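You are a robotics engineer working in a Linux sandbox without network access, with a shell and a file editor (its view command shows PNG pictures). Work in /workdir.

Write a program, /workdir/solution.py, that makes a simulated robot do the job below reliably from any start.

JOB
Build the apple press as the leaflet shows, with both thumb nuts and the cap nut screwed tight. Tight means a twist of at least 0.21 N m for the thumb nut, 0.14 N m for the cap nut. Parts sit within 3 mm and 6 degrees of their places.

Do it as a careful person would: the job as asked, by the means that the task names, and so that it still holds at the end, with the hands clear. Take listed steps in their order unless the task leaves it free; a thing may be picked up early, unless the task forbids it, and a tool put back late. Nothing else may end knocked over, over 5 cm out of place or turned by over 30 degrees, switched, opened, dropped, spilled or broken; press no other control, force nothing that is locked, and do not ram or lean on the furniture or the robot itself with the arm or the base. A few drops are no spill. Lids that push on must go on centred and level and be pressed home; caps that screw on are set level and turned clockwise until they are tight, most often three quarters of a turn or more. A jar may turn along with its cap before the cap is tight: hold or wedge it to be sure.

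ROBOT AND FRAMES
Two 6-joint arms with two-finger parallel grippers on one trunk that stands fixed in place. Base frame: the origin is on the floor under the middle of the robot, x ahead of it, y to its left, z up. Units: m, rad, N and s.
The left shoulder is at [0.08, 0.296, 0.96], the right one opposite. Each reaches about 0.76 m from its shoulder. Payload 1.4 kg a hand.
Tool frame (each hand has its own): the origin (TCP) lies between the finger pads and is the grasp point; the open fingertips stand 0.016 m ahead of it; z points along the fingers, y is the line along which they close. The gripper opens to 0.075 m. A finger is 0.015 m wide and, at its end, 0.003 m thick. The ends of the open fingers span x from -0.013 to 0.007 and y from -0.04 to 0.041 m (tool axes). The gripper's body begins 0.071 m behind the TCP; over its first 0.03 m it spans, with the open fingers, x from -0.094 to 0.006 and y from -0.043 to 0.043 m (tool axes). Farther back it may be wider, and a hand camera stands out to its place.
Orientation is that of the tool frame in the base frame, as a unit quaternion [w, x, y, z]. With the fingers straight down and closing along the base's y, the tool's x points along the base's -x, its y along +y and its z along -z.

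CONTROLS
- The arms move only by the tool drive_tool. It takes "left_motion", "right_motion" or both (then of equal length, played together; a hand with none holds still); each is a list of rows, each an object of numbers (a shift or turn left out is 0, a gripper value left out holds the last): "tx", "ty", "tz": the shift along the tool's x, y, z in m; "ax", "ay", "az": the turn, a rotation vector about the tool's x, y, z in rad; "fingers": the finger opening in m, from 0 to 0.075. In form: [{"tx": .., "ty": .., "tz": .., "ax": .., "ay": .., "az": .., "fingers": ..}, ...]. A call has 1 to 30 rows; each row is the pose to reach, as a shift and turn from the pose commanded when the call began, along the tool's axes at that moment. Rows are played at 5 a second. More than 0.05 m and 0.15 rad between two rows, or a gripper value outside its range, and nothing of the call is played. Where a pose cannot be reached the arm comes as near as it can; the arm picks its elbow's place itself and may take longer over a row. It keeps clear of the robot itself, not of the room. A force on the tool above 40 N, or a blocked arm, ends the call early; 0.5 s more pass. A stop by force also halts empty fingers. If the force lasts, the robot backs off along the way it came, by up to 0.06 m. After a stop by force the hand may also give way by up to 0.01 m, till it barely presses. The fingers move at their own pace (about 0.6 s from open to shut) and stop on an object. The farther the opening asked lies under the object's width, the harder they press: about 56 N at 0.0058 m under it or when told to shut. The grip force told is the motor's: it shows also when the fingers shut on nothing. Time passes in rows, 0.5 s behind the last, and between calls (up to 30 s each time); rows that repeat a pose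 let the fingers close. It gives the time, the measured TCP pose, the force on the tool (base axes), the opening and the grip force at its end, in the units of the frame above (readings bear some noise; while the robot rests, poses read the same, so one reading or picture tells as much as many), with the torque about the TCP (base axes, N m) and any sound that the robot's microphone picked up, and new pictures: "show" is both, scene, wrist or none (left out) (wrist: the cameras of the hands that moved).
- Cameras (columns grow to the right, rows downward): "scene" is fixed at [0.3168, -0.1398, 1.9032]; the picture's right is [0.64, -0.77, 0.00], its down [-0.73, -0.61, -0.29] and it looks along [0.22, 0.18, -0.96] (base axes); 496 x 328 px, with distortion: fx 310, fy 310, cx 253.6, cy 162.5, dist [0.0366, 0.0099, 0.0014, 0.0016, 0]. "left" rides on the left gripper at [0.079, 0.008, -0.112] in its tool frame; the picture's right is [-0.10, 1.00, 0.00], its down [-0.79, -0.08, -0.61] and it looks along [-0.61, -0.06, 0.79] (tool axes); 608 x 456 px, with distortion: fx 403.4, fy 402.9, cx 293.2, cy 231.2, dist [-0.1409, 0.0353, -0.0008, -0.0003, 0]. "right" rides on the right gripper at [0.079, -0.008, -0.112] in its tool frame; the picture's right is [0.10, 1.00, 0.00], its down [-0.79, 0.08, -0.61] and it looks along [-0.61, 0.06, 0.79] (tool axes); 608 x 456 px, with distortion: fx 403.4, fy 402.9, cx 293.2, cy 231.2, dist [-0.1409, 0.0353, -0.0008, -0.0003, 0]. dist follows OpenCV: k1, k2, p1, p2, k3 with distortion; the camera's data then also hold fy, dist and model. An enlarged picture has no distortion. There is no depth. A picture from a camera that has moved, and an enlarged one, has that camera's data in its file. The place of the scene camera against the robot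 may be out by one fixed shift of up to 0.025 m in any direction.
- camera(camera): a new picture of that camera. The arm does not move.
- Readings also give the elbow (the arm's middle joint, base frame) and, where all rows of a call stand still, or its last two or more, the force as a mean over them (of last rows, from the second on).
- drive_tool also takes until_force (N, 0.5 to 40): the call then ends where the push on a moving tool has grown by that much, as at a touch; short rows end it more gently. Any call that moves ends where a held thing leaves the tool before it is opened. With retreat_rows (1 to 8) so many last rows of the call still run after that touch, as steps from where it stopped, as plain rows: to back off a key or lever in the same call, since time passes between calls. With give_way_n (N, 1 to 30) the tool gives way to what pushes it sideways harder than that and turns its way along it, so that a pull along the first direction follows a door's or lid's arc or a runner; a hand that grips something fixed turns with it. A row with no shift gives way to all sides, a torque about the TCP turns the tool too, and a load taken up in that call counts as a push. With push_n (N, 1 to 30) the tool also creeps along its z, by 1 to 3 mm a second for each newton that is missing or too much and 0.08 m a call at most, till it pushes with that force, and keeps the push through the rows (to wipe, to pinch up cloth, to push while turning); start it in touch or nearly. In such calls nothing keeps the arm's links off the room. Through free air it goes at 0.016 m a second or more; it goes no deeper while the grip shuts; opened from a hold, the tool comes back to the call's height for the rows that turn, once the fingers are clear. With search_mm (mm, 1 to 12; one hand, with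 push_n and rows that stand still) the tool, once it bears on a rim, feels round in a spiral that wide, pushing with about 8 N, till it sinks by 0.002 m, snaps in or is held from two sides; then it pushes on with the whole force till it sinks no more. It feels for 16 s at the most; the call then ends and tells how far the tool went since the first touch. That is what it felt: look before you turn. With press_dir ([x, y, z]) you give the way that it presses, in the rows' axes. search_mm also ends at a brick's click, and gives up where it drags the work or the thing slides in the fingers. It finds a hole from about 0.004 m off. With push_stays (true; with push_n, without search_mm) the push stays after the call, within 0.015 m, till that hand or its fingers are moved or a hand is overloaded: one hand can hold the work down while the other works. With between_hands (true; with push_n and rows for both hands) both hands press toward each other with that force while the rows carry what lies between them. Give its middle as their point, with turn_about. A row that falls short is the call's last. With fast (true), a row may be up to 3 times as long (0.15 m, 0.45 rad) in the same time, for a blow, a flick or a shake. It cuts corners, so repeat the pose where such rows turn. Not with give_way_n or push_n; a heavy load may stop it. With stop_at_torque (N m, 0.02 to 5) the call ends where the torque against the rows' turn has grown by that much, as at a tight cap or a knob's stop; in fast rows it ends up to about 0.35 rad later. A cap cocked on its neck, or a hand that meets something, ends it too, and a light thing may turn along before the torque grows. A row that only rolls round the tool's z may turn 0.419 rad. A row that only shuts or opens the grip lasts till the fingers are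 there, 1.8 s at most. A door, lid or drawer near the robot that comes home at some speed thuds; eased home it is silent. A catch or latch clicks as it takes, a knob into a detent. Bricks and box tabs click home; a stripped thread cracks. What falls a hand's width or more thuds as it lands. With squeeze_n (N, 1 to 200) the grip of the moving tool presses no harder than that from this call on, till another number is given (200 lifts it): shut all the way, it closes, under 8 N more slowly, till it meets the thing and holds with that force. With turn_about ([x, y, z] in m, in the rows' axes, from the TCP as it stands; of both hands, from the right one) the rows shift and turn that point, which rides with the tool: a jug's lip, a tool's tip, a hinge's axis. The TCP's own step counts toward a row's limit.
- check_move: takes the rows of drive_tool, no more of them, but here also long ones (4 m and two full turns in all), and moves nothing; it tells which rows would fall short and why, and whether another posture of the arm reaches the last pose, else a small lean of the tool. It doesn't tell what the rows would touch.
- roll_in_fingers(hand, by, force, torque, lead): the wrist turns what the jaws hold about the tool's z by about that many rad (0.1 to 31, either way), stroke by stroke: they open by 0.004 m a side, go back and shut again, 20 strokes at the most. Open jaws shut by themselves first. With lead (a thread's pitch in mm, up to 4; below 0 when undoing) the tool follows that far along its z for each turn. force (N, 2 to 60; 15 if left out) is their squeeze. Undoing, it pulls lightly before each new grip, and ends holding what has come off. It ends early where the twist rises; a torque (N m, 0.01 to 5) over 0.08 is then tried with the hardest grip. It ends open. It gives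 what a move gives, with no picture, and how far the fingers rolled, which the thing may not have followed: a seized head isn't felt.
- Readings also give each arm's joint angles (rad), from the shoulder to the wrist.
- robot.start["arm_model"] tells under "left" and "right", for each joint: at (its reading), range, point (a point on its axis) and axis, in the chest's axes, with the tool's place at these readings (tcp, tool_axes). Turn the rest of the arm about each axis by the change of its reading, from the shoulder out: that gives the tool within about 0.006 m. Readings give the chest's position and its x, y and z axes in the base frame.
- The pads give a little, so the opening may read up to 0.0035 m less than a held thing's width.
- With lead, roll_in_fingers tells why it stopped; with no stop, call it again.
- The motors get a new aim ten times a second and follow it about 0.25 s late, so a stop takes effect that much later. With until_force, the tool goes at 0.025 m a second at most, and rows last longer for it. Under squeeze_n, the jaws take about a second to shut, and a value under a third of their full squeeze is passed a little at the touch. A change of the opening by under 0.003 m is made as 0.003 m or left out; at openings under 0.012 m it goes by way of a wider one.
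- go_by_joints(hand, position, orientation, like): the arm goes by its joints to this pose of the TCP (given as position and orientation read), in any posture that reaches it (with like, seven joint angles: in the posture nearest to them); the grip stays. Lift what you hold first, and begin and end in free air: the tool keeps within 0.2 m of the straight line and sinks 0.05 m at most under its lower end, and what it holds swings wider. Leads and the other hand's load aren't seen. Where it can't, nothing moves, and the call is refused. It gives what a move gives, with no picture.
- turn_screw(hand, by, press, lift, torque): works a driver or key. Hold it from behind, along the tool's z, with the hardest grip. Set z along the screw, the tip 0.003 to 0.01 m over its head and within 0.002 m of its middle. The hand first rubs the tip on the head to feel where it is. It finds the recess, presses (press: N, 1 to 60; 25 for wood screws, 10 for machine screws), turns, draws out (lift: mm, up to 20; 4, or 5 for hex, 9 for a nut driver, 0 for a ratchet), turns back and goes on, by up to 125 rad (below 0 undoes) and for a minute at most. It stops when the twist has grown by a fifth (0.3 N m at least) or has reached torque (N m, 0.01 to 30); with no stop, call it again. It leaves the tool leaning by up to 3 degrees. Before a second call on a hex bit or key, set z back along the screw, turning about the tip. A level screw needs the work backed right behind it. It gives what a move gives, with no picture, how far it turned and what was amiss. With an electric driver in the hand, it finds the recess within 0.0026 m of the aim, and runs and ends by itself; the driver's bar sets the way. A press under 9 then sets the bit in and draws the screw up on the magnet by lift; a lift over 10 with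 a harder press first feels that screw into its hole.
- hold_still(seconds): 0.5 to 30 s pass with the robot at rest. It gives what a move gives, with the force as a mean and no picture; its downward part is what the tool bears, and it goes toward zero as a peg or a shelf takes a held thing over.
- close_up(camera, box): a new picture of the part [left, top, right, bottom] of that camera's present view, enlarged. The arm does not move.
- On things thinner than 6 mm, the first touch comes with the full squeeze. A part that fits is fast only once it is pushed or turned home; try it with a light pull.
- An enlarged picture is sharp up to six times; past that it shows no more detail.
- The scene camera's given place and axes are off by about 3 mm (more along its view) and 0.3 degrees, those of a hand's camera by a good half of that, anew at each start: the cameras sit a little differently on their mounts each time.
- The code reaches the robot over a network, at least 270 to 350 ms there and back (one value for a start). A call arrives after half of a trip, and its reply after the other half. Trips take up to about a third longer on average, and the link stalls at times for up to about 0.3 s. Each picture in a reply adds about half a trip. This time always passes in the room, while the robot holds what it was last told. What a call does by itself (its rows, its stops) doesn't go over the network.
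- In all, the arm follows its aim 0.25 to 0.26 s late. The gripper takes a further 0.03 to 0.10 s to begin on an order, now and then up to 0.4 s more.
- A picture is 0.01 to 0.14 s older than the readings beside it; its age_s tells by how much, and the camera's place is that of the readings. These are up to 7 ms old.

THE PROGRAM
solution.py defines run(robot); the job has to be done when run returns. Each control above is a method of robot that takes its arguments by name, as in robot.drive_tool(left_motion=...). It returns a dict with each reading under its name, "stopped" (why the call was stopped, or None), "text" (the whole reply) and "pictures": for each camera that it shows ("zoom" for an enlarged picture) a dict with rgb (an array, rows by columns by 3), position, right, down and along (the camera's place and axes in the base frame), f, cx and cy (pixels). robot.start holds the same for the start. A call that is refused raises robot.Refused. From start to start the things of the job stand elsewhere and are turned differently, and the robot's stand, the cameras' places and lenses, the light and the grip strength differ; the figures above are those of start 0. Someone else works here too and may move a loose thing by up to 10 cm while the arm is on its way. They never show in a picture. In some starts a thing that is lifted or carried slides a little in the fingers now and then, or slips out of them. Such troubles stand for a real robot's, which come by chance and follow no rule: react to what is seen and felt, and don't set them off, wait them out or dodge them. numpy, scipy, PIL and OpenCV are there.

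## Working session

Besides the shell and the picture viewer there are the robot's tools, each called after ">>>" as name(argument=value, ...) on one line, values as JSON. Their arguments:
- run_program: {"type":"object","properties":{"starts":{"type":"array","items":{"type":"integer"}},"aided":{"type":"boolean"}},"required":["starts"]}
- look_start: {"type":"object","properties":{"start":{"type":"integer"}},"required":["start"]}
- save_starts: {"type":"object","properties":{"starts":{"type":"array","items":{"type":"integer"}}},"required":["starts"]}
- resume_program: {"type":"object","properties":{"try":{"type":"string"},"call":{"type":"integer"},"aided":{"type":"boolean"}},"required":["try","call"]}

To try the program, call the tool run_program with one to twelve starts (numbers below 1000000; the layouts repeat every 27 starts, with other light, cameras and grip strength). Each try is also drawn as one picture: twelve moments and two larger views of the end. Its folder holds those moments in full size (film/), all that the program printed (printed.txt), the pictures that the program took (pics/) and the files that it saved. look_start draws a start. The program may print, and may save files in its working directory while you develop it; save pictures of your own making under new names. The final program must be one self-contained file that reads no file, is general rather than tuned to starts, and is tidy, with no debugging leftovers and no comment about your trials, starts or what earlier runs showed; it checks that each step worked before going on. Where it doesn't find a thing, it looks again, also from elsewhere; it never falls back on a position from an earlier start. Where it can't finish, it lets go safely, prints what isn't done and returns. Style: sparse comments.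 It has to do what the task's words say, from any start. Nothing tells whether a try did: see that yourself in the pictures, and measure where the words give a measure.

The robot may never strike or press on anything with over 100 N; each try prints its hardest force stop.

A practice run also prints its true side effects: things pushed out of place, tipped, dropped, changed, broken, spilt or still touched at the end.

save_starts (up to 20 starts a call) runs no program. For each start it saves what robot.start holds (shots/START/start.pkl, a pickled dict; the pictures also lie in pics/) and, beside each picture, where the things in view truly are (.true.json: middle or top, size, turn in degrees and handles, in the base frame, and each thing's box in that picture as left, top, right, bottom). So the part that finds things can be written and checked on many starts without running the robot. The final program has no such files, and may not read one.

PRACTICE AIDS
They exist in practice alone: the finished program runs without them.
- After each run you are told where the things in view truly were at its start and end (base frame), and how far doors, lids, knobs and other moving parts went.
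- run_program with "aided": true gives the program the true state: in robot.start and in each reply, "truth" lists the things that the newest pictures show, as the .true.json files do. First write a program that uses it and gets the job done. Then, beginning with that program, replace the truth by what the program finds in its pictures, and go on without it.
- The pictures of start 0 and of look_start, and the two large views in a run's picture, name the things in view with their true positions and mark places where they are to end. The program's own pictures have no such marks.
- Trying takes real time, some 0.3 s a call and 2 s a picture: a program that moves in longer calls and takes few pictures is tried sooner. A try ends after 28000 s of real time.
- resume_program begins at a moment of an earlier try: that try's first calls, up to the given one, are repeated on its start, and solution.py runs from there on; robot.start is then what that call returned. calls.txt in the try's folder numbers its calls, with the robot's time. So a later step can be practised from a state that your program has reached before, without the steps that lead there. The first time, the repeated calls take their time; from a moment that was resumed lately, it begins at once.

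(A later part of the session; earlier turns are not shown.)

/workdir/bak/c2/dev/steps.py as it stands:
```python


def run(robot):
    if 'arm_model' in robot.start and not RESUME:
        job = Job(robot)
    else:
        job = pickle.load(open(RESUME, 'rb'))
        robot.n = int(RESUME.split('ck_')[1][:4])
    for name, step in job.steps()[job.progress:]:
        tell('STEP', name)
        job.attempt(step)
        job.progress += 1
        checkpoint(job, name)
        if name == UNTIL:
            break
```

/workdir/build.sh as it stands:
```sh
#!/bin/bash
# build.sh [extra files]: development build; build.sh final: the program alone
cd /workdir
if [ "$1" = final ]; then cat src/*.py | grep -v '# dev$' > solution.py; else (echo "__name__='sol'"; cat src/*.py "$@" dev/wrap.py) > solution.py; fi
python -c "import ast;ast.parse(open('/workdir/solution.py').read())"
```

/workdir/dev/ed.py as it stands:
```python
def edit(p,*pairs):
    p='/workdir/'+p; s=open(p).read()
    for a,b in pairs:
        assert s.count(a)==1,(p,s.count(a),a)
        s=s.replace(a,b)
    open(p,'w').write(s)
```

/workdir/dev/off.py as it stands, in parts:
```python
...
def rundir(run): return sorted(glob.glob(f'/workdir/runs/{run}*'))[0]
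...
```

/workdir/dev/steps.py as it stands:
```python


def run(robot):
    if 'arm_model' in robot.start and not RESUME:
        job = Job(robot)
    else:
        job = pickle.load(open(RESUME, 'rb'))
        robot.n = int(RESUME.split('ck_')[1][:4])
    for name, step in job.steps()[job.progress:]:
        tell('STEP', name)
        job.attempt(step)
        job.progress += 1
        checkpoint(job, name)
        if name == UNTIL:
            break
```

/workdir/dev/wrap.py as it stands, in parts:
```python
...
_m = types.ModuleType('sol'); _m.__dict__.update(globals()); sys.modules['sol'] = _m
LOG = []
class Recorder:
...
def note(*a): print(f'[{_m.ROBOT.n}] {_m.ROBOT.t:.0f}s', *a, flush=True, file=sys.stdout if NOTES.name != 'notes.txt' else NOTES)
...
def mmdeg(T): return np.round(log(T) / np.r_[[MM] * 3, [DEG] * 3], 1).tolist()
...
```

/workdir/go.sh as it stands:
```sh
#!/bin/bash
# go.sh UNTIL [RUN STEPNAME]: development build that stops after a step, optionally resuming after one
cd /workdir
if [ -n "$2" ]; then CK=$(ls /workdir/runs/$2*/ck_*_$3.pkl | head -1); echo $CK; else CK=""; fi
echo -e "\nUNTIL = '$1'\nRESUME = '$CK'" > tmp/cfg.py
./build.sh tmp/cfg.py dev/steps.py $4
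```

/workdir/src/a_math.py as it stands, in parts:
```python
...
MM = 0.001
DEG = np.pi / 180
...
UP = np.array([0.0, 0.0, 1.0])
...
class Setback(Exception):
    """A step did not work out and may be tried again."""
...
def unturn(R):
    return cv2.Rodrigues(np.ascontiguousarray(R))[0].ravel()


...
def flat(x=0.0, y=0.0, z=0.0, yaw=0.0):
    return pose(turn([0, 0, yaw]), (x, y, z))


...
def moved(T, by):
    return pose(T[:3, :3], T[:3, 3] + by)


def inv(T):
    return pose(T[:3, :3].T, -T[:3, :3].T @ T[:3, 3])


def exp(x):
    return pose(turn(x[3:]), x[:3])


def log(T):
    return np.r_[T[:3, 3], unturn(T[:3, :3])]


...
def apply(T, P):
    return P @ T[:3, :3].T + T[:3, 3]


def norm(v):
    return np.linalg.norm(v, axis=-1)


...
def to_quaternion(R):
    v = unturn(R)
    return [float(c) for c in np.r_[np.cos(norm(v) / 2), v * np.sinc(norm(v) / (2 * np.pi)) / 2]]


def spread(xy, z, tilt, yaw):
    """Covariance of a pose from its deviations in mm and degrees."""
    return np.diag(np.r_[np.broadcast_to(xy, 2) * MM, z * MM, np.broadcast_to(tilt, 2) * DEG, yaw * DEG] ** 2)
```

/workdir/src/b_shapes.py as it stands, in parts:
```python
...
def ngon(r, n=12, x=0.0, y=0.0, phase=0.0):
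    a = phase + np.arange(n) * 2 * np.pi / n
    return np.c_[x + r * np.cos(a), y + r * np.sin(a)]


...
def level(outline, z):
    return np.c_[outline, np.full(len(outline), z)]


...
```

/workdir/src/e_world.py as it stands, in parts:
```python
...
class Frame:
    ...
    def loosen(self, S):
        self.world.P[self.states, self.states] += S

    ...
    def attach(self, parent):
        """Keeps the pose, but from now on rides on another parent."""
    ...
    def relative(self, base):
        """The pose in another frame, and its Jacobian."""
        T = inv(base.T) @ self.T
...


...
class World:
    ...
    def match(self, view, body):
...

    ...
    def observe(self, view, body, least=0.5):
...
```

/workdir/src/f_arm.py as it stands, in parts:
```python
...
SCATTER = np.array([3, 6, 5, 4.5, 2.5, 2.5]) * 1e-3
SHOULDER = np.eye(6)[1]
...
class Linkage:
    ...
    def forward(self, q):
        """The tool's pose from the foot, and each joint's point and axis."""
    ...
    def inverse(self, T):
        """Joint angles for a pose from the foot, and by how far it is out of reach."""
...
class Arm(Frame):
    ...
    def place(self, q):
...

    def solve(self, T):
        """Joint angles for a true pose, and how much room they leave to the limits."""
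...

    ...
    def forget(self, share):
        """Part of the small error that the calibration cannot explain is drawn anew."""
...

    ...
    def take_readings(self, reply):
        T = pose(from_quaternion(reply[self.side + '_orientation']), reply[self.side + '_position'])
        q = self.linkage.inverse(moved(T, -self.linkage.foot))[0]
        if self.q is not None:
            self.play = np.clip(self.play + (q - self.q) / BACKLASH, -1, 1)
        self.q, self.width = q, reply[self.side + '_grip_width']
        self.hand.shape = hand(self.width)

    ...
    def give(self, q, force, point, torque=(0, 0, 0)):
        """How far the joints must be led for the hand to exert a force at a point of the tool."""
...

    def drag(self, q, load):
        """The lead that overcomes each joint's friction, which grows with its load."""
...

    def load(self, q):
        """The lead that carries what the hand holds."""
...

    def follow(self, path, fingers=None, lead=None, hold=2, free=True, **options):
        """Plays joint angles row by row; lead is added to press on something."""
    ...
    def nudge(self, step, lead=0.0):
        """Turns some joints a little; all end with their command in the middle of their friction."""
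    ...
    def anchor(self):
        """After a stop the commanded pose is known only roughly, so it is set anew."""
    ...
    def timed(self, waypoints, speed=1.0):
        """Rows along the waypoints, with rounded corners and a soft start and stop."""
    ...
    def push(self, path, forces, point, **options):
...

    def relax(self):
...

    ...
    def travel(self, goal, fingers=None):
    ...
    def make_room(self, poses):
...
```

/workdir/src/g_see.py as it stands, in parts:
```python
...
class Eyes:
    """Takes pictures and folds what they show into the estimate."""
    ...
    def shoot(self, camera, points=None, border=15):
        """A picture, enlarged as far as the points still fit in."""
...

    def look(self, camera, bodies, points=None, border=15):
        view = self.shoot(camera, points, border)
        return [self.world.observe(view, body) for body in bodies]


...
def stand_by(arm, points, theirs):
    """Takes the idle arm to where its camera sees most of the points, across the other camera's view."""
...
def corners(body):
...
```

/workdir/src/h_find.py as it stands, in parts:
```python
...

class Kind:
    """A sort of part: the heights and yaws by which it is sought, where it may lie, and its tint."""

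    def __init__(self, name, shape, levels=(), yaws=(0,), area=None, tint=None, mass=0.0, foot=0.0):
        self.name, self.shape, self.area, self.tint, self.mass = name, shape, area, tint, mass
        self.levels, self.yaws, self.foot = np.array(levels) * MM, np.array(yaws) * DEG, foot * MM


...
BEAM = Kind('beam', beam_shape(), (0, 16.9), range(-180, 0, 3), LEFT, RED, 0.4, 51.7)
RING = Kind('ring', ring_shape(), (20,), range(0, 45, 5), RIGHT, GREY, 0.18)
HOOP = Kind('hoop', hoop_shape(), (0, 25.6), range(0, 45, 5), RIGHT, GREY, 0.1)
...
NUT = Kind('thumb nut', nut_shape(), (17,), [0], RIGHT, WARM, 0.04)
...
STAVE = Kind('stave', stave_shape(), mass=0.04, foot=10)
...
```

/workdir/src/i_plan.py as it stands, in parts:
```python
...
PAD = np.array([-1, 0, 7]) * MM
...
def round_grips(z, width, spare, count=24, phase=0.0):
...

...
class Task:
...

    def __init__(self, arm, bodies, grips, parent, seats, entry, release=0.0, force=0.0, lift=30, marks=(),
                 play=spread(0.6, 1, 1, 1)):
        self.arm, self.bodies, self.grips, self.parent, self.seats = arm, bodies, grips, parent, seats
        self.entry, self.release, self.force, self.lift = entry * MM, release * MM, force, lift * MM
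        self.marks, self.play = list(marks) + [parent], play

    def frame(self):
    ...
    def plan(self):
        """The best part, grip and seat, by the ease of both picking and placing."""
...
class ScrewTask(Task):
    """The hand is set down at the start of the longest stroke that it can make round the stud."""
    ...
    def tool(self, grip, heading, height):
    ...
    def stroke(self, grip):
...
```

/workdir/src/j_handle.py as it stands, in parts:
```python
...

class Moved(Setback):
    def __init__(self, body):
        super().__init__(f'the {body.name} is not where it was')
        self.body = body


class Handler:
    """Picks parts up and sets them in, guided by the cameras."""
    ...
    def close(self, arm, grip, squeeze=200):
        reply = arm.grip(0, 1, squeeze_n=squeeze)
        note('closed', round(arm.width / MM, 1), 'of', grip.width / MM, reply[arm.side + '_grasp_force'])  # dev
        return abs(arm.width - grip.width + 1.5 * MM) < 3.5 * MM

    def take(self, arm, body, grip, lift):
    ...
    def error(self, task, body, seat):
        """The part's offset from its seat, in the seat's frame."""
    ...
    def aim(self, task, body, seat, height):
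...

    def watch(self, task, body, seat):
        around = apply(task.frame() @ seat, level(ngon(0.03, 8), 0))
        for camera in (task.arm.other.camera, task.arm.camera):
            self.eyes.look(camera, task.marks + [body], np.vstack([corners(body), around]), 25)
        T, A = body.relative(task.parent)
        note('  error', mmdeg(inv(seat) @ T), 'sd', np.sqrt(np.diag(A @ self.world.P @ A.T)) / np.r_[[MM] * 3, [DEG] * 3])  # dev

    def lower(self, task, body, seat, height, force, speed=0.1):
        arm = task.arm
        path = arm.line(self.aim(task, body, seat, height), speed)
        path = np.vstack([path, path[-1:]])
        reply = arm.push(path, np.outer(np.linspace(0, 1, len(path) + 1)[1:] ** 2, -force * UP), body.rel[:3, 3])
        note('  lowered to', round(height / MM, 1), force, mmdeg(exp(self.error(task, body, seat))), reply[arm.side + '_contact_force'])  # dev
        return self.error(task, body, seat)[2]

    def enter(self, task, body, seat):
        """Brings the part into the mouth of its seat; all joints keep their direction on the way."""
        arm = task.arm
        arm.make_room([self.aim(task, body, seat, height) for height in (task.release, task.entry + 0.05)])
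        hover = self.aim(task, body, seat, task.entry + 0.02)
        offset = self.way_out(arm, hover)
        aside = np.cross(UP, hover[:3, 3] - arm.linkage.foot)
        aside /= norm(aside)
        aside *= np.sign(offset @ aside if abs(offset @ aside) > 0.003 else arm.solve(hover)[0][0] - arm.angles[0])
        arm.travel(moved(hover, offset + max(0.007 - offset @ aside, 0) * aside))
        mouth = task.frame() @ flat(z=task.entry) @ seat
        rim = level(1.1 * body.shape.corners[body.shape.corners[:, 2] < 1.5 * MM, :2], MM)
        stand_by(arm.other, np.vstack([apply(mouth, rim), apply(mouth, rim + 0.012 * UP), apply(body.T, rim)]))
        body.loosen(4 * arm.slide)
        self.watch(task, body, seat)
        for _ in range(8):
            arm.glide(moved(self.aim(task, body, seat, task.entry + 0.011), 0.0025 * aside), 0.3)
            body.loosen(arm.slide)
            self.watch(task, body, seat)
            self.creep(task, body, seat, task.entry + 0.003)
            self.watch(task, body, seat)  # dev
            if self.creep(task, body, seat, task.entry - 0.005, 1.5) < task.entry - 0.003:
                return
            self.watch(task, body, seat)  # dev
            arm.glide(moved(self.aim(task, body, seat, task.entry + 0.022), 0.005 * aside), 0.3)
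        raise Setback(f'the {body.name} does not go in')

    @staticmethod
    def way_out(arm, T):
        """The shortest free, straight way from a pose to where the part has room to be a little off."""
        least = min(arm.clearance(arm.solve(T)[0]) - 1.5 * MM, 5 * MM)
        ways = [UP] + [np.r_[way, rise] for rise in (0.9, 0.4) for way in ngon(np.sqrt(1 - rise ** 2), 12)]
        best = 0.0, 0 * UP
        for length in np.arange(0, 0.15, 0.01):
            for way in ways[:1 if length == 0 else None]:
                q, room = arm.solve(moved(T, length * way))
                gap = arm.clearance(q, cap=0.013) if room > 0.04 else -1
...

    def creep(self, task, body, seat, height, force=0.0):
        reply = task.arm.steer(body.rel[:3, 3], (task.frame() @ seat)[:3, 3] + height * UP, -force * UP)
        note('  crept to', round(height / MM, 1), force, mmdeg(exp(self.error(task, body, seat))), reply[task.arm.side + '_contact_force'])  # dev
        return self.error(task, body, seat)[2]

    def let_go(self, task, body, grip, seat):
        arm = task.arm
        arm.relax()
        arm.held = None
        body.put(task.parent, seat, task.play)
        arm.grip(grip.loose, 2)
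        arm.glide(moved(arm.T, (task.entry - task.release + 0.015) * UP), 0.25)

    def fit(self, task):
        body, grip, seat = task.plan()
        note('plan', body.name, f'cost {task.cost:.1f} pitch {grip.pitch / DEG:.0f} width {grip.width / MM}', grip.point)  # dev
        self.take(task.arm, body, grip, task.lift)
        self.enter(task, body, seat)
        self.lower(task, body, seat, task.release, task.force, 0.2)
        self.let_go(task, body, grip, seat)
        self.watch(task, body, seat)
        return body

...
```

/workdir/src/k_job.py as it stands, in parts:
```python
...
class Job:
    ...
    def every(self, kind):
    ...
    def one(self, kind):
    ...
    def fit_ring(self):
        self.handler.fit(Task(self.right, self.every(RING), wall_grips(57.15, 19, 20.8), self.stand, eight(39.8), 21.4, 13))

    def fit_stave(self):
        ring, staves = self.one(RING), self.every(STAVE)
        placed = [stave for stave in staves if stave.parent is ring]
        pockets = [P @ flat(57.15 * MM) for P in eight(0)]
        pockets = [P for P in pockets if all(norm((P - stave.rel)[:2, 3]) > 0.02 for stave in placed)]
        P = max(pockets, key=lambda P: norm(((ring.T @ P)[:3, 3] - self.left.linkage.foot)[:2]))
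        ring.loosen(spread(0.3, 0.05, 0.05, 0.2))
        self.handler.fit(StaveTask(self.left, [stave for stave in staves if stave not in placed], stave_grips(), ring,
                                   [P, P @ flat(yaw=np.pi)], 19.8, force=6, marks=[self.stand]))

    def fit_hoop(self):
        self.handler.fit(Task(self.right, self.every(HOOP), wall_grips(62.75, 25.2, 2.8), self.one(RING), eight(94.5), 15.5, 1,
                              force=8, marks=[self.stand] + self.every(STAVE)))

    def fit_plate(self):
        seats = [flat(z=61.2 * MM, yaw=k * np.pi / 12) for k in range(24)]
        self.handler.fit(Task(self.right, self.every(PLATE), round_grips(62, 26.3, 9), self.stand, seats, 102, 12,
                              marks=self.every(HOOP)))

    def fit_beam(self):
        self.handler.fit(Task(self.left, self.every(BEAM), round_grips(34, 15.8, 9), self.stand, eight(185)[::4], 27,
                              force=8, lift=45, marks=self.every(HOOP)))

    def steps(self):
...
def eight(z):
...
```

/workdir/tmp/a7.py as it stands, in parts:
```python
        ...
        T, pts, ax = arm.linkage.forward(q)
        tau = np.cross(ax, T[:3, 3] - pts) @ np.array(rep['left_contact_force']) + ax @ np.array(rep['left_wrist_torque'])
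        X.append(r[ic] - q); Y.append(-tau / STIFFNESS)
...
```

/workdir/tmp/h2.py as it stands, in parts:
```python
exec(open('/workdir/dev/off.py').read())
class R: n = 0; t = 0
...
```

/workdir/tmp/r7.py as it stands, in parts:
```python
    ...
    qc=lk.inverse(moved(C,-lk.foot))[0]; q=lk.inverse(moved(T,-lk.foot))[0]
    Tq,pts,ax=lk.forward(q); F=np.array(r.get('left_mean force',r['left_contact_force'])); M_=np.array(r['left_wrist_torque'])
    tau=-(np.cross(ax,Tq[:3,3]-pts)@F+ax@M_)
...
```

```bash
cd /workdir && cat > tmp/e.py <<'E'
import sys,re; sys.path.insert(0,'/workdir/dev')
from ed import edit
s=open('/workdir/src/j_handle.py').read()
a=s.index("    def watch(self"); b=s.index("    def lower(self")
s=s[:a]+'''    def watch(self, task, body, seat):
        """Measures the part against its seat with both hand cameras; tells whether it was seen."""
        points = np.vstack([corners(body), apply(task.frame() @ seat, level(ngon(0.03, 8), 0))])
        views = [self.eyes.shoot(arm.camera, points, 25) for arm in (task.arm.other, task.arm)]
        for view in views:
            self.eyes.register(view, task.marks)
        seen = [self.world.observe(view, body).good for view in views]
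        T, A = body.relative(task.parent)  # dev
        note('  error', mmdeg(inv(seat) @ T), 'sd', np.sqrt(np.diag(A @ self.world.P @ A.T)) / np.r_[[MM] * 3, [DEG] * 3])  # dev
        return any(seen)

'''+s[b:]
a=s.index("    def enter(self"); b=s.index("    @staticmethod\n    def way_out")
s=s[:a]+'''    def arc(self, task, body, seat, height, q=None):
        """Where the shoulder alone would bring the part at a height: its turn, the miss, and the joints' bearing on it."""
        arm, goal = task.arm, inv(task.frame() @ flat(z=height) @ seat)
        q = start = arm.angles if q is None else q

        def miss(q):
            return log(goal @ arm.place(q) @ body.rel)

        for _ in range(2):
            J = np.array([miss(q + 1e-4 * unit) - miss(q) for unit in np.eye(6)]).T / 1e-4
            q = q - SHOULDER * miss(q)[2] / J[2, 1]
        return q - start, miss(q), J - np.outer(J[:, 1], J[2]) / J[2, 1]

    def hover(self, task, body, seat, height):
        q = task.arm.solve(self.aim(task, body, seat, height))[0]
        q += self.arc(task, body, seat, height + HOVER, q)[0]
        task.arm.follow(task.arm.timed([task.arm.angles, q], 0.3))
        task.arm.relax()

    def trim(self, task, body, seat, height):
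        """Nudges as few joints as will do until the shoulder's arc meets the seat; tells how far it was off."""
        arm, first = task.arm, None
        for count in range(10):
            _, miss, J = self.arc(task, body, seat, height)
            note('  trim', mmdeg(exp(miss)), 'at', round((self.error(task, body, seat)[2] - height) / MM, 1))  # dev
            miss, J = miss / task.leeway, J / task.leeway[:, None]
            first = norm(miss) if first is None else first
            if norm(miss) < 1 + 0.15 * max(count - 4, 0):
                break
            best = np.inf, None
            for pick in product((0, 1), (0,), (0, 1), (0, 1), (0, 1), (0, 1)):
                if any(pick):
                    A = J * pick
                    step = np.linalg.solve(A.T @ A + 30 * np.eye(6), -A.T @ miss) * pick
                    score = norm(miss + A @ step) ** 2 + 0.15 * ((A * SCATTER) ** 2).sum()
                    best = min(best, (score, step), key=lambda choice: choice[0])
            step = best[1]
            rise = self.arc(task, body, seat, height + HOVER, arm.angles + step)[0]
            step = step + rise * (abs(rise[1]) > 0.012)
            before = arm.angles  # dev
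            arm.nudge(step)
            note('    nudge', (step * 1000).round(1), ((arm.angles - before) * 1000).round(1))  # dev
        return first

    def swing(self, task, body, seat, height, force=0.0):
        """Lowers the part by the shoulder alone, the only move that keeps to its path."""
        arm = task.arm
        lead = SHOULDER * arm.give(arm.angles, -force * UP, body.rel[:3, 3])
        arm.nudge(self.arc(task, body, seat, height)[0], lead)
        note('  swung to', round(height / MM, 1), force, mmdeg(exp(self.error(task, body, seat))))  # dev
        return self.error(task, body, seat)[2]

    def line_up(self, task, body, seat, height):
        self.hover(task, body, seat, height)
        body.loosen(arm_slide(task, 1))
        for _ in range(2):
            self.watch(task, body, seat)
            if self.trim(task, body, seat, height) < 3:
                break

    def approach(self, task, body, seat):
        arm = task.arm
        arm.make_room([self.aim(task, body, seat, height) for height in (task.release, task.entry + 0.05)])
        above = self.aim(task, body, seat, task.entry + 0.02)
        arm.travel(moved(above, self.way_out(arm, above)))
        mouth = task.frame() @ flat(z=task.entry) @ seat
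        rim = level(1.1 * body.shape.corners[body.shape.corners[:, 2] < 1.5 * MM, :2], MM)
        stand_by(arm.other, np.vstack([apply(mouth, rim), apply(mouth, rim + 0.012 * UP), apply(body.T, rim)]),
                 arm.solve(self.aim(task, body, seat, task.release))[0])
        body.loosen(arm_slide(task, 4))
        self.watch(task, body, seat)

    def enter(self, task, body, seat):
        """Brings the part into the mouth of its seat."""
        for _ in range(8):
            self.line_up(task, body, seat, task.entry)
            depth = task.entry - self.swing(task, body, seat, task.entry - 0.008, 0.5)
            if 0.4 * task.bite < depth < task.bite:
                depth = task.entry - self.swing(task, body, seat, task.entry - 0.009, 1)
            for mark in task.marks:
                mark.loosen(mark.kind.rattle)
            if depth > task.bite:
                return
            self.watch(task, body, seat)  # dev
            self.swing(task, body, seat, task.entry + HOVER)
        raise Setback(f'the {body.name} does not go in')

'''+s[b:]
a=s.index("    def creep(self"); b=s.index("    def let_go(self")
s=s[:a]+s[b:]
s=s.replace("body.loosen(arm_slide(task, 1))","body.loosen(task.arm.slide)").replace("body.loosen(arm_slide(task, 4))","body.loosen(4 * arm.slide)")
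s=s.replace('''        self.enter(task, body, seat)
        self.lower(task, body, seat, task.release, task.force, 0.2)
''','''        self.approach(task, body, seat)
        self.enter(task, body, seat)
        if task.centred:
            self.line_up(task, body, seat, task.release)
            self.swing(task, body, seat, task.release, task.force)
        else:
            self.lower(task, body, seat, task.release, task.force, 0.2)
''')
s=s.replace("class Moved(Setback):","HOVER = 0.012\n\n\nclass Moved(Setback):")
open('/workdir/src/j_handle.py','w').write(s)
edit('src/g_see.py',
("""    def look(self""", """    def register(self, view, marks):
        \"\"\"Matches the things that should be in place, and again with more doubt if they are not.\"\"\"
        matches = [self.world.observe(view, mark) for mark in marks]
        if sum(match.count * (1 if match.good else -1) for match in matches) < -60:
            view.camera.parent.forget(0.9)
            marks[0].loosen(spread(3, 0.1, 0.05, 1.5))
            matches = [self.world.observe(view, mark) for mark in marks]
        return matches

    def look(self"""))
edit('src/h_find.py',
("tint=None, mass=0.0, foot=0.0):\n", "tint=None, mass=0.0, foot=0.0):\n        self.rattle = spread(*RATTLE.get(name, (0.3, 0.1, 0.1, 0.3)))\n"),
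("class Kind:", "RATTLE = {'stand': (0.15, 0.02, 0.01, 0.05), 'stave': (0.2, 0.05, 0.8, 0.3), 'hoop': (1, 0.1, 0.1, 0.5)}\n\n\nclass Kind:"))
edit('src/i_plan.py',
("""force=0.0, lift=30, marks=(),
                 play=spread(0.6, 1, 1, 1)):
""", """force=0.0, lift=30, marks=(),
                 leeway=(0.9, 2, 2.5), bite=3.5, centred=False, play=spread(0.6, 1, 1, 1)):
"""),
("""        self.marks, self.play = list(marks) + [parent], play
""", """        self.marks, self.play, self.bite, self.centred = list(marks), play, bite * MM, centred
        self.leeway = np.sqrt(np.diag(spread(leeway[0], 1, *leeway[1:])))
"""))
edit('src/k_job.py',
("eight(39.8), 21.4, 13))", "eight(39.8), 21.4, 13,\n                              marks=[self.stand], leeway=(1.8, 2, 3)))"),
("force=6, marks=[self.stand]))", "force=6, marks=[self.stand, ring]))"),
("force=8, marks=[self.stand] + self.every(STAVE)))", "force=8, marks=[self.stand, self.one(RING)] + self.every(STAVE), leeway=(1.3, 1.5, 2)))"),
("marks=self.every(HOOP)))\n\n    def fit_beam", "marks=[self.stand, self.one(HOOP)], leeway=(1.3, 2, 8), centred=True))\n\n    def fit_beam"),
("force=8, lift=45, marks=self.every(HOOP)))", "force=8, lift=45, marks=[self.stand, self.one(HOOP)], leeway=(1, 1.5, 0.5)))"),
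)
edit('dev/steps.py',
("        robot.n = int(", "        for arm in job.world.arms: arm.__dict__.setdefault('extra', np.zeros((2, 6)))\n        robot.n = int("))
E
python tmp/e.py; cat > tmp/x4.py <<'E'

def show(r, name):
    for t in r.get('truth', []) if isinstance(r.get('truth'), list) else r.get('truth', {}).get('things', []):
        if name in t['name']: note('   truth', t)

def nut1(self):
    h, arm = self.handler, self.right
    task = ScrewTask(arm, self.every(NUT), round_grips(12, 29.5, 9), self.stand, [flat(-arm.sign * 0.0985, 0, 0.202)], 10,
                     marks=[self.stand, self.one(BEAM)], leeway=(0.8, 2, 8))
    body, grip, seat = task.plan()
    first, last = task.stroke(grip)
    note('plan', grip.pitch / DEG, first / DEG, last / DEG)
    h.take(arm, body, grip, task.lift)
    h.approach(task, body, seat)
    h.line_up(task, body, seat, task.entry)
    self.state = task, body, grip, seat

def nut2(self):
    h, arm = self.handler, self.right
    task, body, grip, seat = self.state
    first, last = task.stroke(grip)
    h.swing(task, body, seat, task.entry - 0.008, 0.5)
    body.loosen(arm.slide)
    h.watch(task, body, seat); show(LOG[-1][2], 'nut')
    h.swing(task, body, seat, task.entry - 0.010, 4)
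    body.loosen(arm.slide)
    h.watch(task, body, seat); show(LOG[-1][2], 'nut')
    for k in range(9):
        centre = (task.frame() @ seat)[:3, 3]
        T0 = arm.T
        path = arm.timed([arm.solve(flat(*centre, a) @ flat(*-centre) @ T0)[0] for a in np.linspace(0, last - first, 14)], 0.8)
        r = arm.push(path, np.tile(-3 * UP, (len(path), 1)), PAD, stop_at_torque=0.4)
        note('stroke', k, r['stopped'], 'turned', round(unturn(arm.T[:3, :3] @ T0[:3, :3].T)[2] / DEG, 1), 'of', round((last - first) / DEG), 'lag', ((path[-1] - arm.angles) * 1000).round(), r['right_wrist_torque'], r['right_contact_force'], mmdeg(exp(h.error(task, body, seat))))
        arm.relax()
        if arm.held:
            arm.held = None; body.attach(task.parent)
        arm.grip(grip.opening, 2)
        body.loosen(spread(0.7, 1.5, 1, 0.01))
        h.watch(task, body, seat); show(LOG[-1][2], 'nut')
        if r['stopped']: break
        z = h.error(task, body, seat)[2]
        arm.anchor()
        way = [arm.solve(task.tool(grip, a, z + 0.006))[0] for a in np.linspace(last, first, 10)]
        arm.follow(arm.timed([arm.angles] + way + [arm.solve(task.tool(grip, first, z))[0]]))
        note('back', ((arm.T - task.tool(grip, first, z))[:3, 3] / MM).round(1))
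        h.close(arm, grip)

_steps = Job.steps
Job.steps = lambda self: _steps(self) + [('nut1', lambda: nut1(self)), ('nut2', lambda: nut2(self))]
E
./go.sh nut2 027_start3 beam tmp/x4.py; cat > tmp/dry3.py <<'E'
exec(open('/workdir/dev/off.py').read())
# dry run on an ideal robot from a checkpoint
class Ideal:
    class Refused(Exception): pass
    start = {}
    def reply(self):
        r = {'stopped': None, 'text': '', 'time_s': 0}
        for a in self.job.world.arms:
            T = moved(a.linkage.forward(self.q[a.side])[0], a.linkage.foot)
            r.update({a.side + '_position': T[:3, 3], a.side + '_orientation': to_quaternion(T[:3, :3]), a.side + '_grip_width': self.w[a.side], a.side + '_grasp_force': 0, a.side + '_contact_force': [0, 0, 0], a.side + '_mean force': [0, 0, 0], a.side + '_wrist_torque': [0, 0, 0]})
        return r
    def drive_tool(self, **kw):
        for a in self.job.world.arms:
            rows = kw.get(a.side + '_motion')
            if rows:
                T0 = a.linkage.forward(a.command)[0]
                for row in rows:
                    c = a.linkage.inverse(T0 @ exp(np.array([row[k] for k in ('tx', 'ty', 'tz', 'ax', 'ay', 'az')])))[0]
                    q = self.q[a.side]; d = a.drag(q, 0); c = c - d * a.bias - a.load(q); d = d * a.friction
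                    self.q[a.side] = np.clip(q, c - d, c + d)
                    if 'fingers' in row: self.w[a.side] = row['fingers'] or self.job.last_width
        return self.reply()
    def go_by_joints(self, **kw): return self.reply()
    def hold_still(self, **kw): return self.reply()
def dry(ck):
    rb = Ideal(); _m.ROBOT = Recorder(rb); job = rb.job = pickle.load(open(glob.glob(ck)[0], 'rb'))
    for arm in job.world.arms: arm.__dict__.setdefault('extra', np.zeros((2, 6)))
    rb.q = {a.side: a.q.copy() for a in job.world.arms}; rb.w = {a.side: a.width for a in job.world.arms}
    class M: good = True; quality = 0.9; count = 100
    class V:
        def __init__(s, c): s.camera = c
    Eyes.shoot = lambda self, c, *a, **k: V(c)
    World.observe = lambda self, *a, **k: M
    oc = Handler.close
    def close(self, arm, grip, *a, **k): job.last_width = grip.width - MM; return oc(self, arm, grip, *a, **k)
    Handler.close = close
    return job
if sys.argv[1:]:
    job = dry(f'/workdir/runs/{sys.argv[1]}*/ck_*_{sys.argv[2]}.pkl')
    for name, step in job.steps()[job.progress:][:int(sys.argv[3])]:
        t = time.process_time(); note('STEP', name); step(); print('cpu', time.process_time() - t)
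E
python tmp/dry3.py 027_start3 beam 2 2>&1 | cut -c1-200
```

```text
/workdir/runs/027_start3/ck_0432_beam.pkl
[0] 0s STEP nut1
[0] 0s plan 32.5 85.71898233588594 -34.281017664114046
[1] 0s   drive_tool: None 
[2] 0s   drive_tool: None 
[2] 0s reach miss [ 0.  -0.6  1. ] [0.0, 0.0, 0.1]
[3] 0s   drive_tool: None 
[3] 0s closed 28.5 of 29.5 0
[4] 0s   drive_tool: None 
[5] 0s   drive_tool: None 
[6] 0s   drive_tool: None 
[6] 0s   stand by -0.67 [np.float64(1.38), np.float64(1.26), np.float64(1.11), np.float64(1.03)]
[7] 0s   drive_tool: None 
[7] 0s   error [-0.0, -0.0, 29.9, 0.0, -0.0, -0.0] sd [2.926 1.197 2.701 2.245 4.246 2.245]
[8] 0s   drive_tool: None 
[9] 0s   drive_tool: None 
[9] 0s   error [0.0, 0.1, 22.2, -1.4, -0.6, 0.0] sd [3.113 1.218 2.884 2.3   4.503 2.3  ]
[9] 0s   trim [0.0, -0.0, 0.0, 0.0, -0.0, 0.0] at 12.2
cpu 1.984734446
[9] 0s STEP nut2
[10] 0s   drive_tool: None 
[10] 0s   swung to 2.0 0.5 [-0.1, 0.1, 0.3, 1.1, 0.5, 0.0]
[10] 0s   error [-0.1, 0.1, 0.3, 1.1, 0.5, 0.0] sd [3.284 1.224 3.053 2.354 4.746 2.353]
[11] 0s   drive_tool: None 
[11] 0s   swung to 0.0 4 [-0.2, 0.4, -10.0, 2.2, 1.0, -0.0]
[11] 0s   error [-0.2, 0.4, -10.0, 2.2, 1.0, -0.0] sd [3.447 1.231 3.213 2.406 4.978 2.406]
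[12] 0s   drive_tool: None 
[12] 0s stroke 0 None turned -119.8 of -120 lag [  0. -18. -12. -13. -15.  -0.] [0, 0, 0] [0, 0, 0] [-1.1, 6.7, -23.4, 3.2, 1.3, -119.8]
[13] 0s   drive_tool: None 
[14] 0s   drive_tool: None 
[14] 0s   error [-1.1, 6.7, -23.4, 3.2, 1.3, -119.8] sd [3.512 1.429 3.543 2.606 5.077 2.406]
[15] 0s   drive_tool: None 
[15] 0s back [ 0. -0. -0.]
[16] 0s   drive_tool: None 
[16] 0s closed 28.5 of 29.5 0
[17] 0s   drive_tool: None 
[17] 0s stroke 1 None turned -119.8 of -120 lag [  0. -15. -12. -11. -17.   0.] [0, 0, 0] [0, 0, 0] [-1.1, 6.7, -23.4, 3.2, 1.3, -119.8]
[18] 0s   drive_tool: None 
[19] 0s   drive_tool: None 
[19] 0s   error [-1.1, 6.7, -23.4, 3.2, 1.3, -119.8] sd [3.581 1.591 3.848 2.791 5.175 2.406]
[20] 0s   drive_tool: None 
[20] 0s back [-0. -0. -0.]
[21] 0s   drive_tool: None 
[21] 0s closed 28.5 of 29.5 0
[22] 0s   drive_tool: None 
[22] 0s stroke 2 None turned -119.8 of -120 lag [  0. -15. -12. -11. -17.   0.] [0, 0, 0] [0, 0, 0] [-1.1, 6.7, -23.4, 3.2, 1.3, -119.8]
[23] 0s   drive_tool: None 
[24] 0s   drive_tool: None 
[24] 0s   error [-1.1, 6.7, -23.4, 3.2, 1.3, -119.8] sd [3.649 1.738 4.13  2.965 5.271 2.406]
[25] 0s   drive_tool: None 
[25] 0s back [-0. -0. -0.]
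[26] 0s   drive_tool: None 
[26] 0s closed 28.5 of 29.5 0
[27] 0s   drive_tool: None 
[27] 0s stroke 3 None turned -119.8 of -120 lag [  0. -15. -12. -11. -17.   0.] [0, 0, 0] [0, 0, 0] [-1.1, 6.7, -23.4, 3.2, 1.3, -119.8]
[28] 0s   drive_tool: None 
[29] 0s   drive_tool: None 
[29] 0s   error [-1.1, 6.7, -23.4, 3.2, 1.3, -119.8] sd [3.715 1.874 4.394 3.129 5.365 2.406]
[30] 0s   drive_tool: None 
[30] 0s back [-0.  0. -0.]
[31] 0s   drive_tool: None 
[31] 0s closed 28.5 of 29.5 0
[32] 0s   drive_tool: None 
[32] 0s stroke 4 None turned -119.8 of -120 lag [  0. -15. -12. -11. -17.   0.] [0, 0, 0] [0, 0, 0] [-1.1, 6.7, -23.4, 3.2, 1.3, -119.8]
[33] 0s   drive_tool: None 
[34] 0s   drive_tool: None 
[34] 0s   error [-1.1, 6.7, -23.4, 3.2, 1.3, -119.8] sd [3.781 2.    4.643 3.285 5.457 2.406]
[35] 0s   drive_tool: None 
[35] 0s back [-0.  0. -0.]
[36] 0s   drive_tool: None 
[36] 0s closed 28.5 of 29.5 0
[37] 0s   drive_tool: None 
[37] 0s stroke 5 None turned -119.8 of -120 lag [  0. -15. -12. -11. -17.   0.] [0, 0, 0] [0, 0, 0] [-1.1, 6.7, -23.4, 3.2, 1.3, -119.8]
[38] 0s   drive_tool: None 
[39] 0s   drive_tool: None 
[39] 0s   error [-1.1, 6.7, -23.4, 3.2, 1.3, -119.8] sd [3.845 2.119 4.879 3.434 5.548 2.406]
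[40] 0s   drive_tool: None 
[40] 0s back [-0.  0. -0.]
[41] 0s   drive_tool: None 
[41] 0s closed 28.5 of 29.5 0
[42] 0s   drive_tool: None 
[42] 0s stroke 6 None turned -119.8 of -120 lag [  0. -15. -12. -11. -17.   0.] [0, 0, 0] [0, 0, 0] [-1.1, 6.7, -23.4, 3.2, 1.3, -119.8]
[43] 0s   drive_tool: None 
[44] 0s   drive_tool: None 
[44] 0s   error [-1.1, 6.7, -23.4, 3.2, 1.3, -119.8] sd [3.908 2.232 5.104 3.576 5.637 2.406]
[45] 0s   drive_tool: None 
[45] 0s back [-0.  0. -0.]
[46] 0s   drive_tool: None 
[46] 0s closed 28.5 of 29.5 0
[47] 0s   drive_tool: None 
[47] 0s stroke 7 None turned -119.8 of -120 lag [  0. -15. -12. -11. -17.   0.] [0, 0, 0] [0, 0, 0] [-1.1, 6.7, -23.4, 3.2, 1.3, -119.8]
[48] 0s   drive_tool: None 
[49] 0s   drive_tool: None 
[49] 0s   error [-1.1, 6.7, -23.4, 3.2, 1.3, -119.8] sd [3.97  2.339 5.32  3.713 5.725 2.406]
[50] 0s   drive_tool: None 
[50] 0s back [-0.  0. -0.]
[51] 0s   drive_tool: None 
[51] 0s closed 28.5 of 29.5 0
[52] 0s   drive_tool: None 
[52] 0s stroke 8 None turned -119.8 of -120 lag [  0. -15. -12. -11. -17.   0.] [0, 0, 0] [0, 0, 0] [-1.1, 6.7, -23.4, 3.2, 1.3, -119.8]
[53] 0s   drive_tool: None 
[54] 0s   drive_tool: None 
[54] 0s   error [-1.1, 6.7, -23.4, 3.2, 1.3, -119.8] sd [4.032 2.441 5.528 3.846 5.812 2.406]
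[55] 0s   drive_tool: None 
[55] 0s back [-0.  0. -0.]
[56] 0s   drive_tool: None 
[56] 0s closed 28.5 of 29.5 0
cpu 1.0126030189999997
```

```bash
cd /workdir && sed -i "s/if 'arm_model' in robot.start and not RESUME:/if 'arm_model' in robot.start and robot.start.get('time_s', 1) < 0.5:/" dev/steps.py && ./go.sh nut2 027_start3 beam tmp/x4.py; python - <<'E'
exec(open('/workdir/dev/off.py').read())
L,M=pickle.load(open(rundir('027_start3')+'/log.pkl','rb'))
print(L[0][2].keys()); print(L[-1][2].keys()); print(L[-1][2].get('truth'))
E
```

```text
/workdir/runs/027_start3/ck_0432_beam.pkl
dict_keys(['stopped', 'text', 'time_s', 'left_position', 'left_orientation', 'left_contact_force', 'left_wrist_torque', 'left_grip_width', 'left_grasp_force', 'left_joint angles', 'left_elbow', 'right_position', 'right_orientation', 'right_contact_force', 'right_wrist_torque', 'right_grip_width', 'right_grasp_force', 'right_joint angles', 'right_elbow', 'chest position', 'chest axes', '1.76 times; it has an f, cx and cy of its own', 'truth', 'pictures', 'arm_model'])
dict_keys(['stopped', 'text', 'taken', 'truth', 'pictures'])
[{'name': 'press stand', 'centre': [0.501, 0.012, 0.846], 'size': [0.228, 0.2, 0.212], 'yaw': -90.0, 'tilt': 0, 'foot_top_z': [0.74, 0.952]}, {'name': 'socket ring', 'centre': [0.512, 0.013, 0.79], 'size': [0.135, 0.135, 0.02], 'yaw': -90.0, 'tilt': 0, 'foot_top_z': [0.78, 0.8]}, {'name': 'oak stave', 'centre': [0.512, 0.068, 0.835], 'size': [0.014, 0.035, 0.11], 'yaw': -90.0, 'tilt': 1, 'foot_top_z': [0.78, 0.89]}, {'name': 'oak stave', 'centre': [0.569, 0.013, 0.835], 'size': [0.014, 0.035, 0.11], 'yaw': -179.0, 'tilt': 1, 'foot_top_z': [0.78, 0.89]}, {'name': 'oak stave', 'centre': [0.472, 0.052, 0.835], 'size': [0.014, 0.035, 0.11], 'yaw': -44.0, 'tilt': 0, 'foot_top_z':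 [0.78, 0.89]}, {'name': 'oak stave', 'centre': [0.552, 0.052, 0.835], 'size': [0.014, 0.035, 0.11], 'yaw': -135.0, 'tilt': 1, 'foot_top_z': [0.78, 0.89]}, {'name': 'oak stave', 'centre': [0.513, -0.044, 0.835], 'size': [0.014, 0.035, 0.11], 'yaw': -89.0, 'tilt': 0, 'foot_top_z': [0.78, 0.89]}, {'name': 'oak stave', 'centre': [0.454, 0.012, 0.835], 'size': [0.014, 0.035, 0.11], 'yaw': -180.0, 'tilt': 1, 'foot_top_z': [0.78, 0.89]}, {'name': 'oak stave', 'centre': [0.471, -0.029, 0.835], 'size': [0.014, 0.035, 0.11], 'yaw': -135.0, 'tilt': 2, 'foot_top_z': [0.78, 0.89]}, {'name': 'oak stave', 'centre': [0.553, -0.027, 0.835], 'size': [0.014, 0.035, 0.11], 'yaw': -45.0, 'tilt': 0, 'foot_top_z': [0.78, 0.89]}, {'name': 'basket hoop', 'centre': [0.511, 0.01, 0.887], 'size': [0.128, 0.128, 0.026], 'yaw': -45.0, 'tilt': 0, 'foot_top_z': [0.874, 0.9]}, {'name': 'pressing plate', 'centre': [0.51, 0.011, 0.835], 'size': [0.094, 0.094, 0.069], 'yaw': -95.0, 'tilt': 0, 'foot_top_z': [0.801, 0.87]}, {'name': 'press beam', 'centre': [0.513, 0.012, 0.943], 'size': [0.23, 0.04, 0.107], 'yaw': -89.0, 'tilt': 0, 'foot_top_z': [0.89, 0.997]}, {'name': 'hand wheel', 'centre': [0.438, -0.34, 0.747], 'size': [0.107, 0.107, 0.014], 'yaw': -70.0, 'tilt': 0, 'foot_top_z': [0.74, 0.754]}, {'name': 'thumb nut', 'centre': [0.568, -0.198, 0.748], 'size': [0.029, 0.029, 0.017], 'yaw': -73.0, 'tilt': 0, 'foot_top_z': [0.74, 0.757]}, {'name': 'thumb nut', 'centre': [0.553, -0.286, 0.748], 'size': [0.029, 0.029, 0.017], 'yaw': -76.0, 'tilt': 0, 'foot_top_z': [0.74, 0.757]}]
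```

>>> resume_program(try="027_start3", call=432, aided=true)

```text
start 3: the program ran to its end; ended at 1007 s after 86 calls; force stops 0; side effects: ap nut1 is still touched; picture: runs/030_start3/film.png
truly, at the start (base frame, m): press stand middle [0.612, 0.012, 0.846], turned -94.0 degrees; socket ring middle [0.707, -0.209, 0.75], turned -93.0 degrees; oak stave middle [0.428, 0.347, 0.805], turned -91.0 degrees; oak stave middle [0.498, 0.346, 0.805], turned -91.0 degrees; oak stave middle [0.427, 0.297, 0.805], turned -91.0 degrees; oak stave middle [0.497, 0.296, 0.805], turned -91.0 degrees; oak stave middle [0.496, 0.246, 0.805], turned -91.0 degrees; oak stave middle [0.426, 0.247, 0.805], turned -91.0 degrees; oak stave middle [0.425, 0.197, 0.805], turned -91.0 degrees; oak stave middle [0.495, 0.196, 0.805], turned -91.0 degrees; basket hoop middle [0.715, -0.399, 0.753], turned -78.0 degrees; pressing plate middle [0.42, -0.14, 0.774], turned -97.0 degrees; press beam middle [0.612, 0.325, 0.808], turned -92.0 degrees; hand wheel middle [0.438, -0.34, 0.747], turned -70.0 degrees; thumb nut middle [0.568, -0.198, 0.748], turned -73.0 degrees; thumb nut middle [0.553, -0.286, 0.748], turned -76.0 degrees
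truly, at the end (base frame, m): press stand middle [0.501, 0.012, 0.846], turned -90.0 degrees; socket ring middle [0.512, 0.012, 0.79], turned -90.0 degrees; oak stave middle [0.513, 0.069, 0.835], turned -90.0 degrees; oak stave middle [0.569, 0.013, 0.835], turned -180.0 degrees; oak stave middle [0.472, 0.052, 0.835], turned -44.0 degrees; oak stave middle [0.552, 0.052, 0.835], turned -135.0 degrees; oak stave middle [0.513, -0.044, 0.835], turned -89.0 degrees; oak stave middle [0.455, 0.012, 0.835], turned -180.0 degrees; oak stave middle [0.472, -0.028, 0.835], turned -135.0 degrees; oak stave middle [0.553, -0.027, 0.835], turned -45.0 degrees; basket hoop middle [0.512, 0.011, 0.887], turned -45.0 degrees; pressing plate middle [0.51, 0.01, 0.835], turned -95.0 degrees; press beam middle [0.512, 0.012, 0.943], turned -90.0 degrees; hand wheel middle [0.438, -0.34, 0.747], turned -70.0 degrees; thumb nut middle [0.568, -0.198, 0.748], turned -73.0 degrees; thumb nut middle [0.514, -0.086, 0.956], turned 18.0 degrees
[432] 0s STEP nut1
[449] 833s STEP nut2
```

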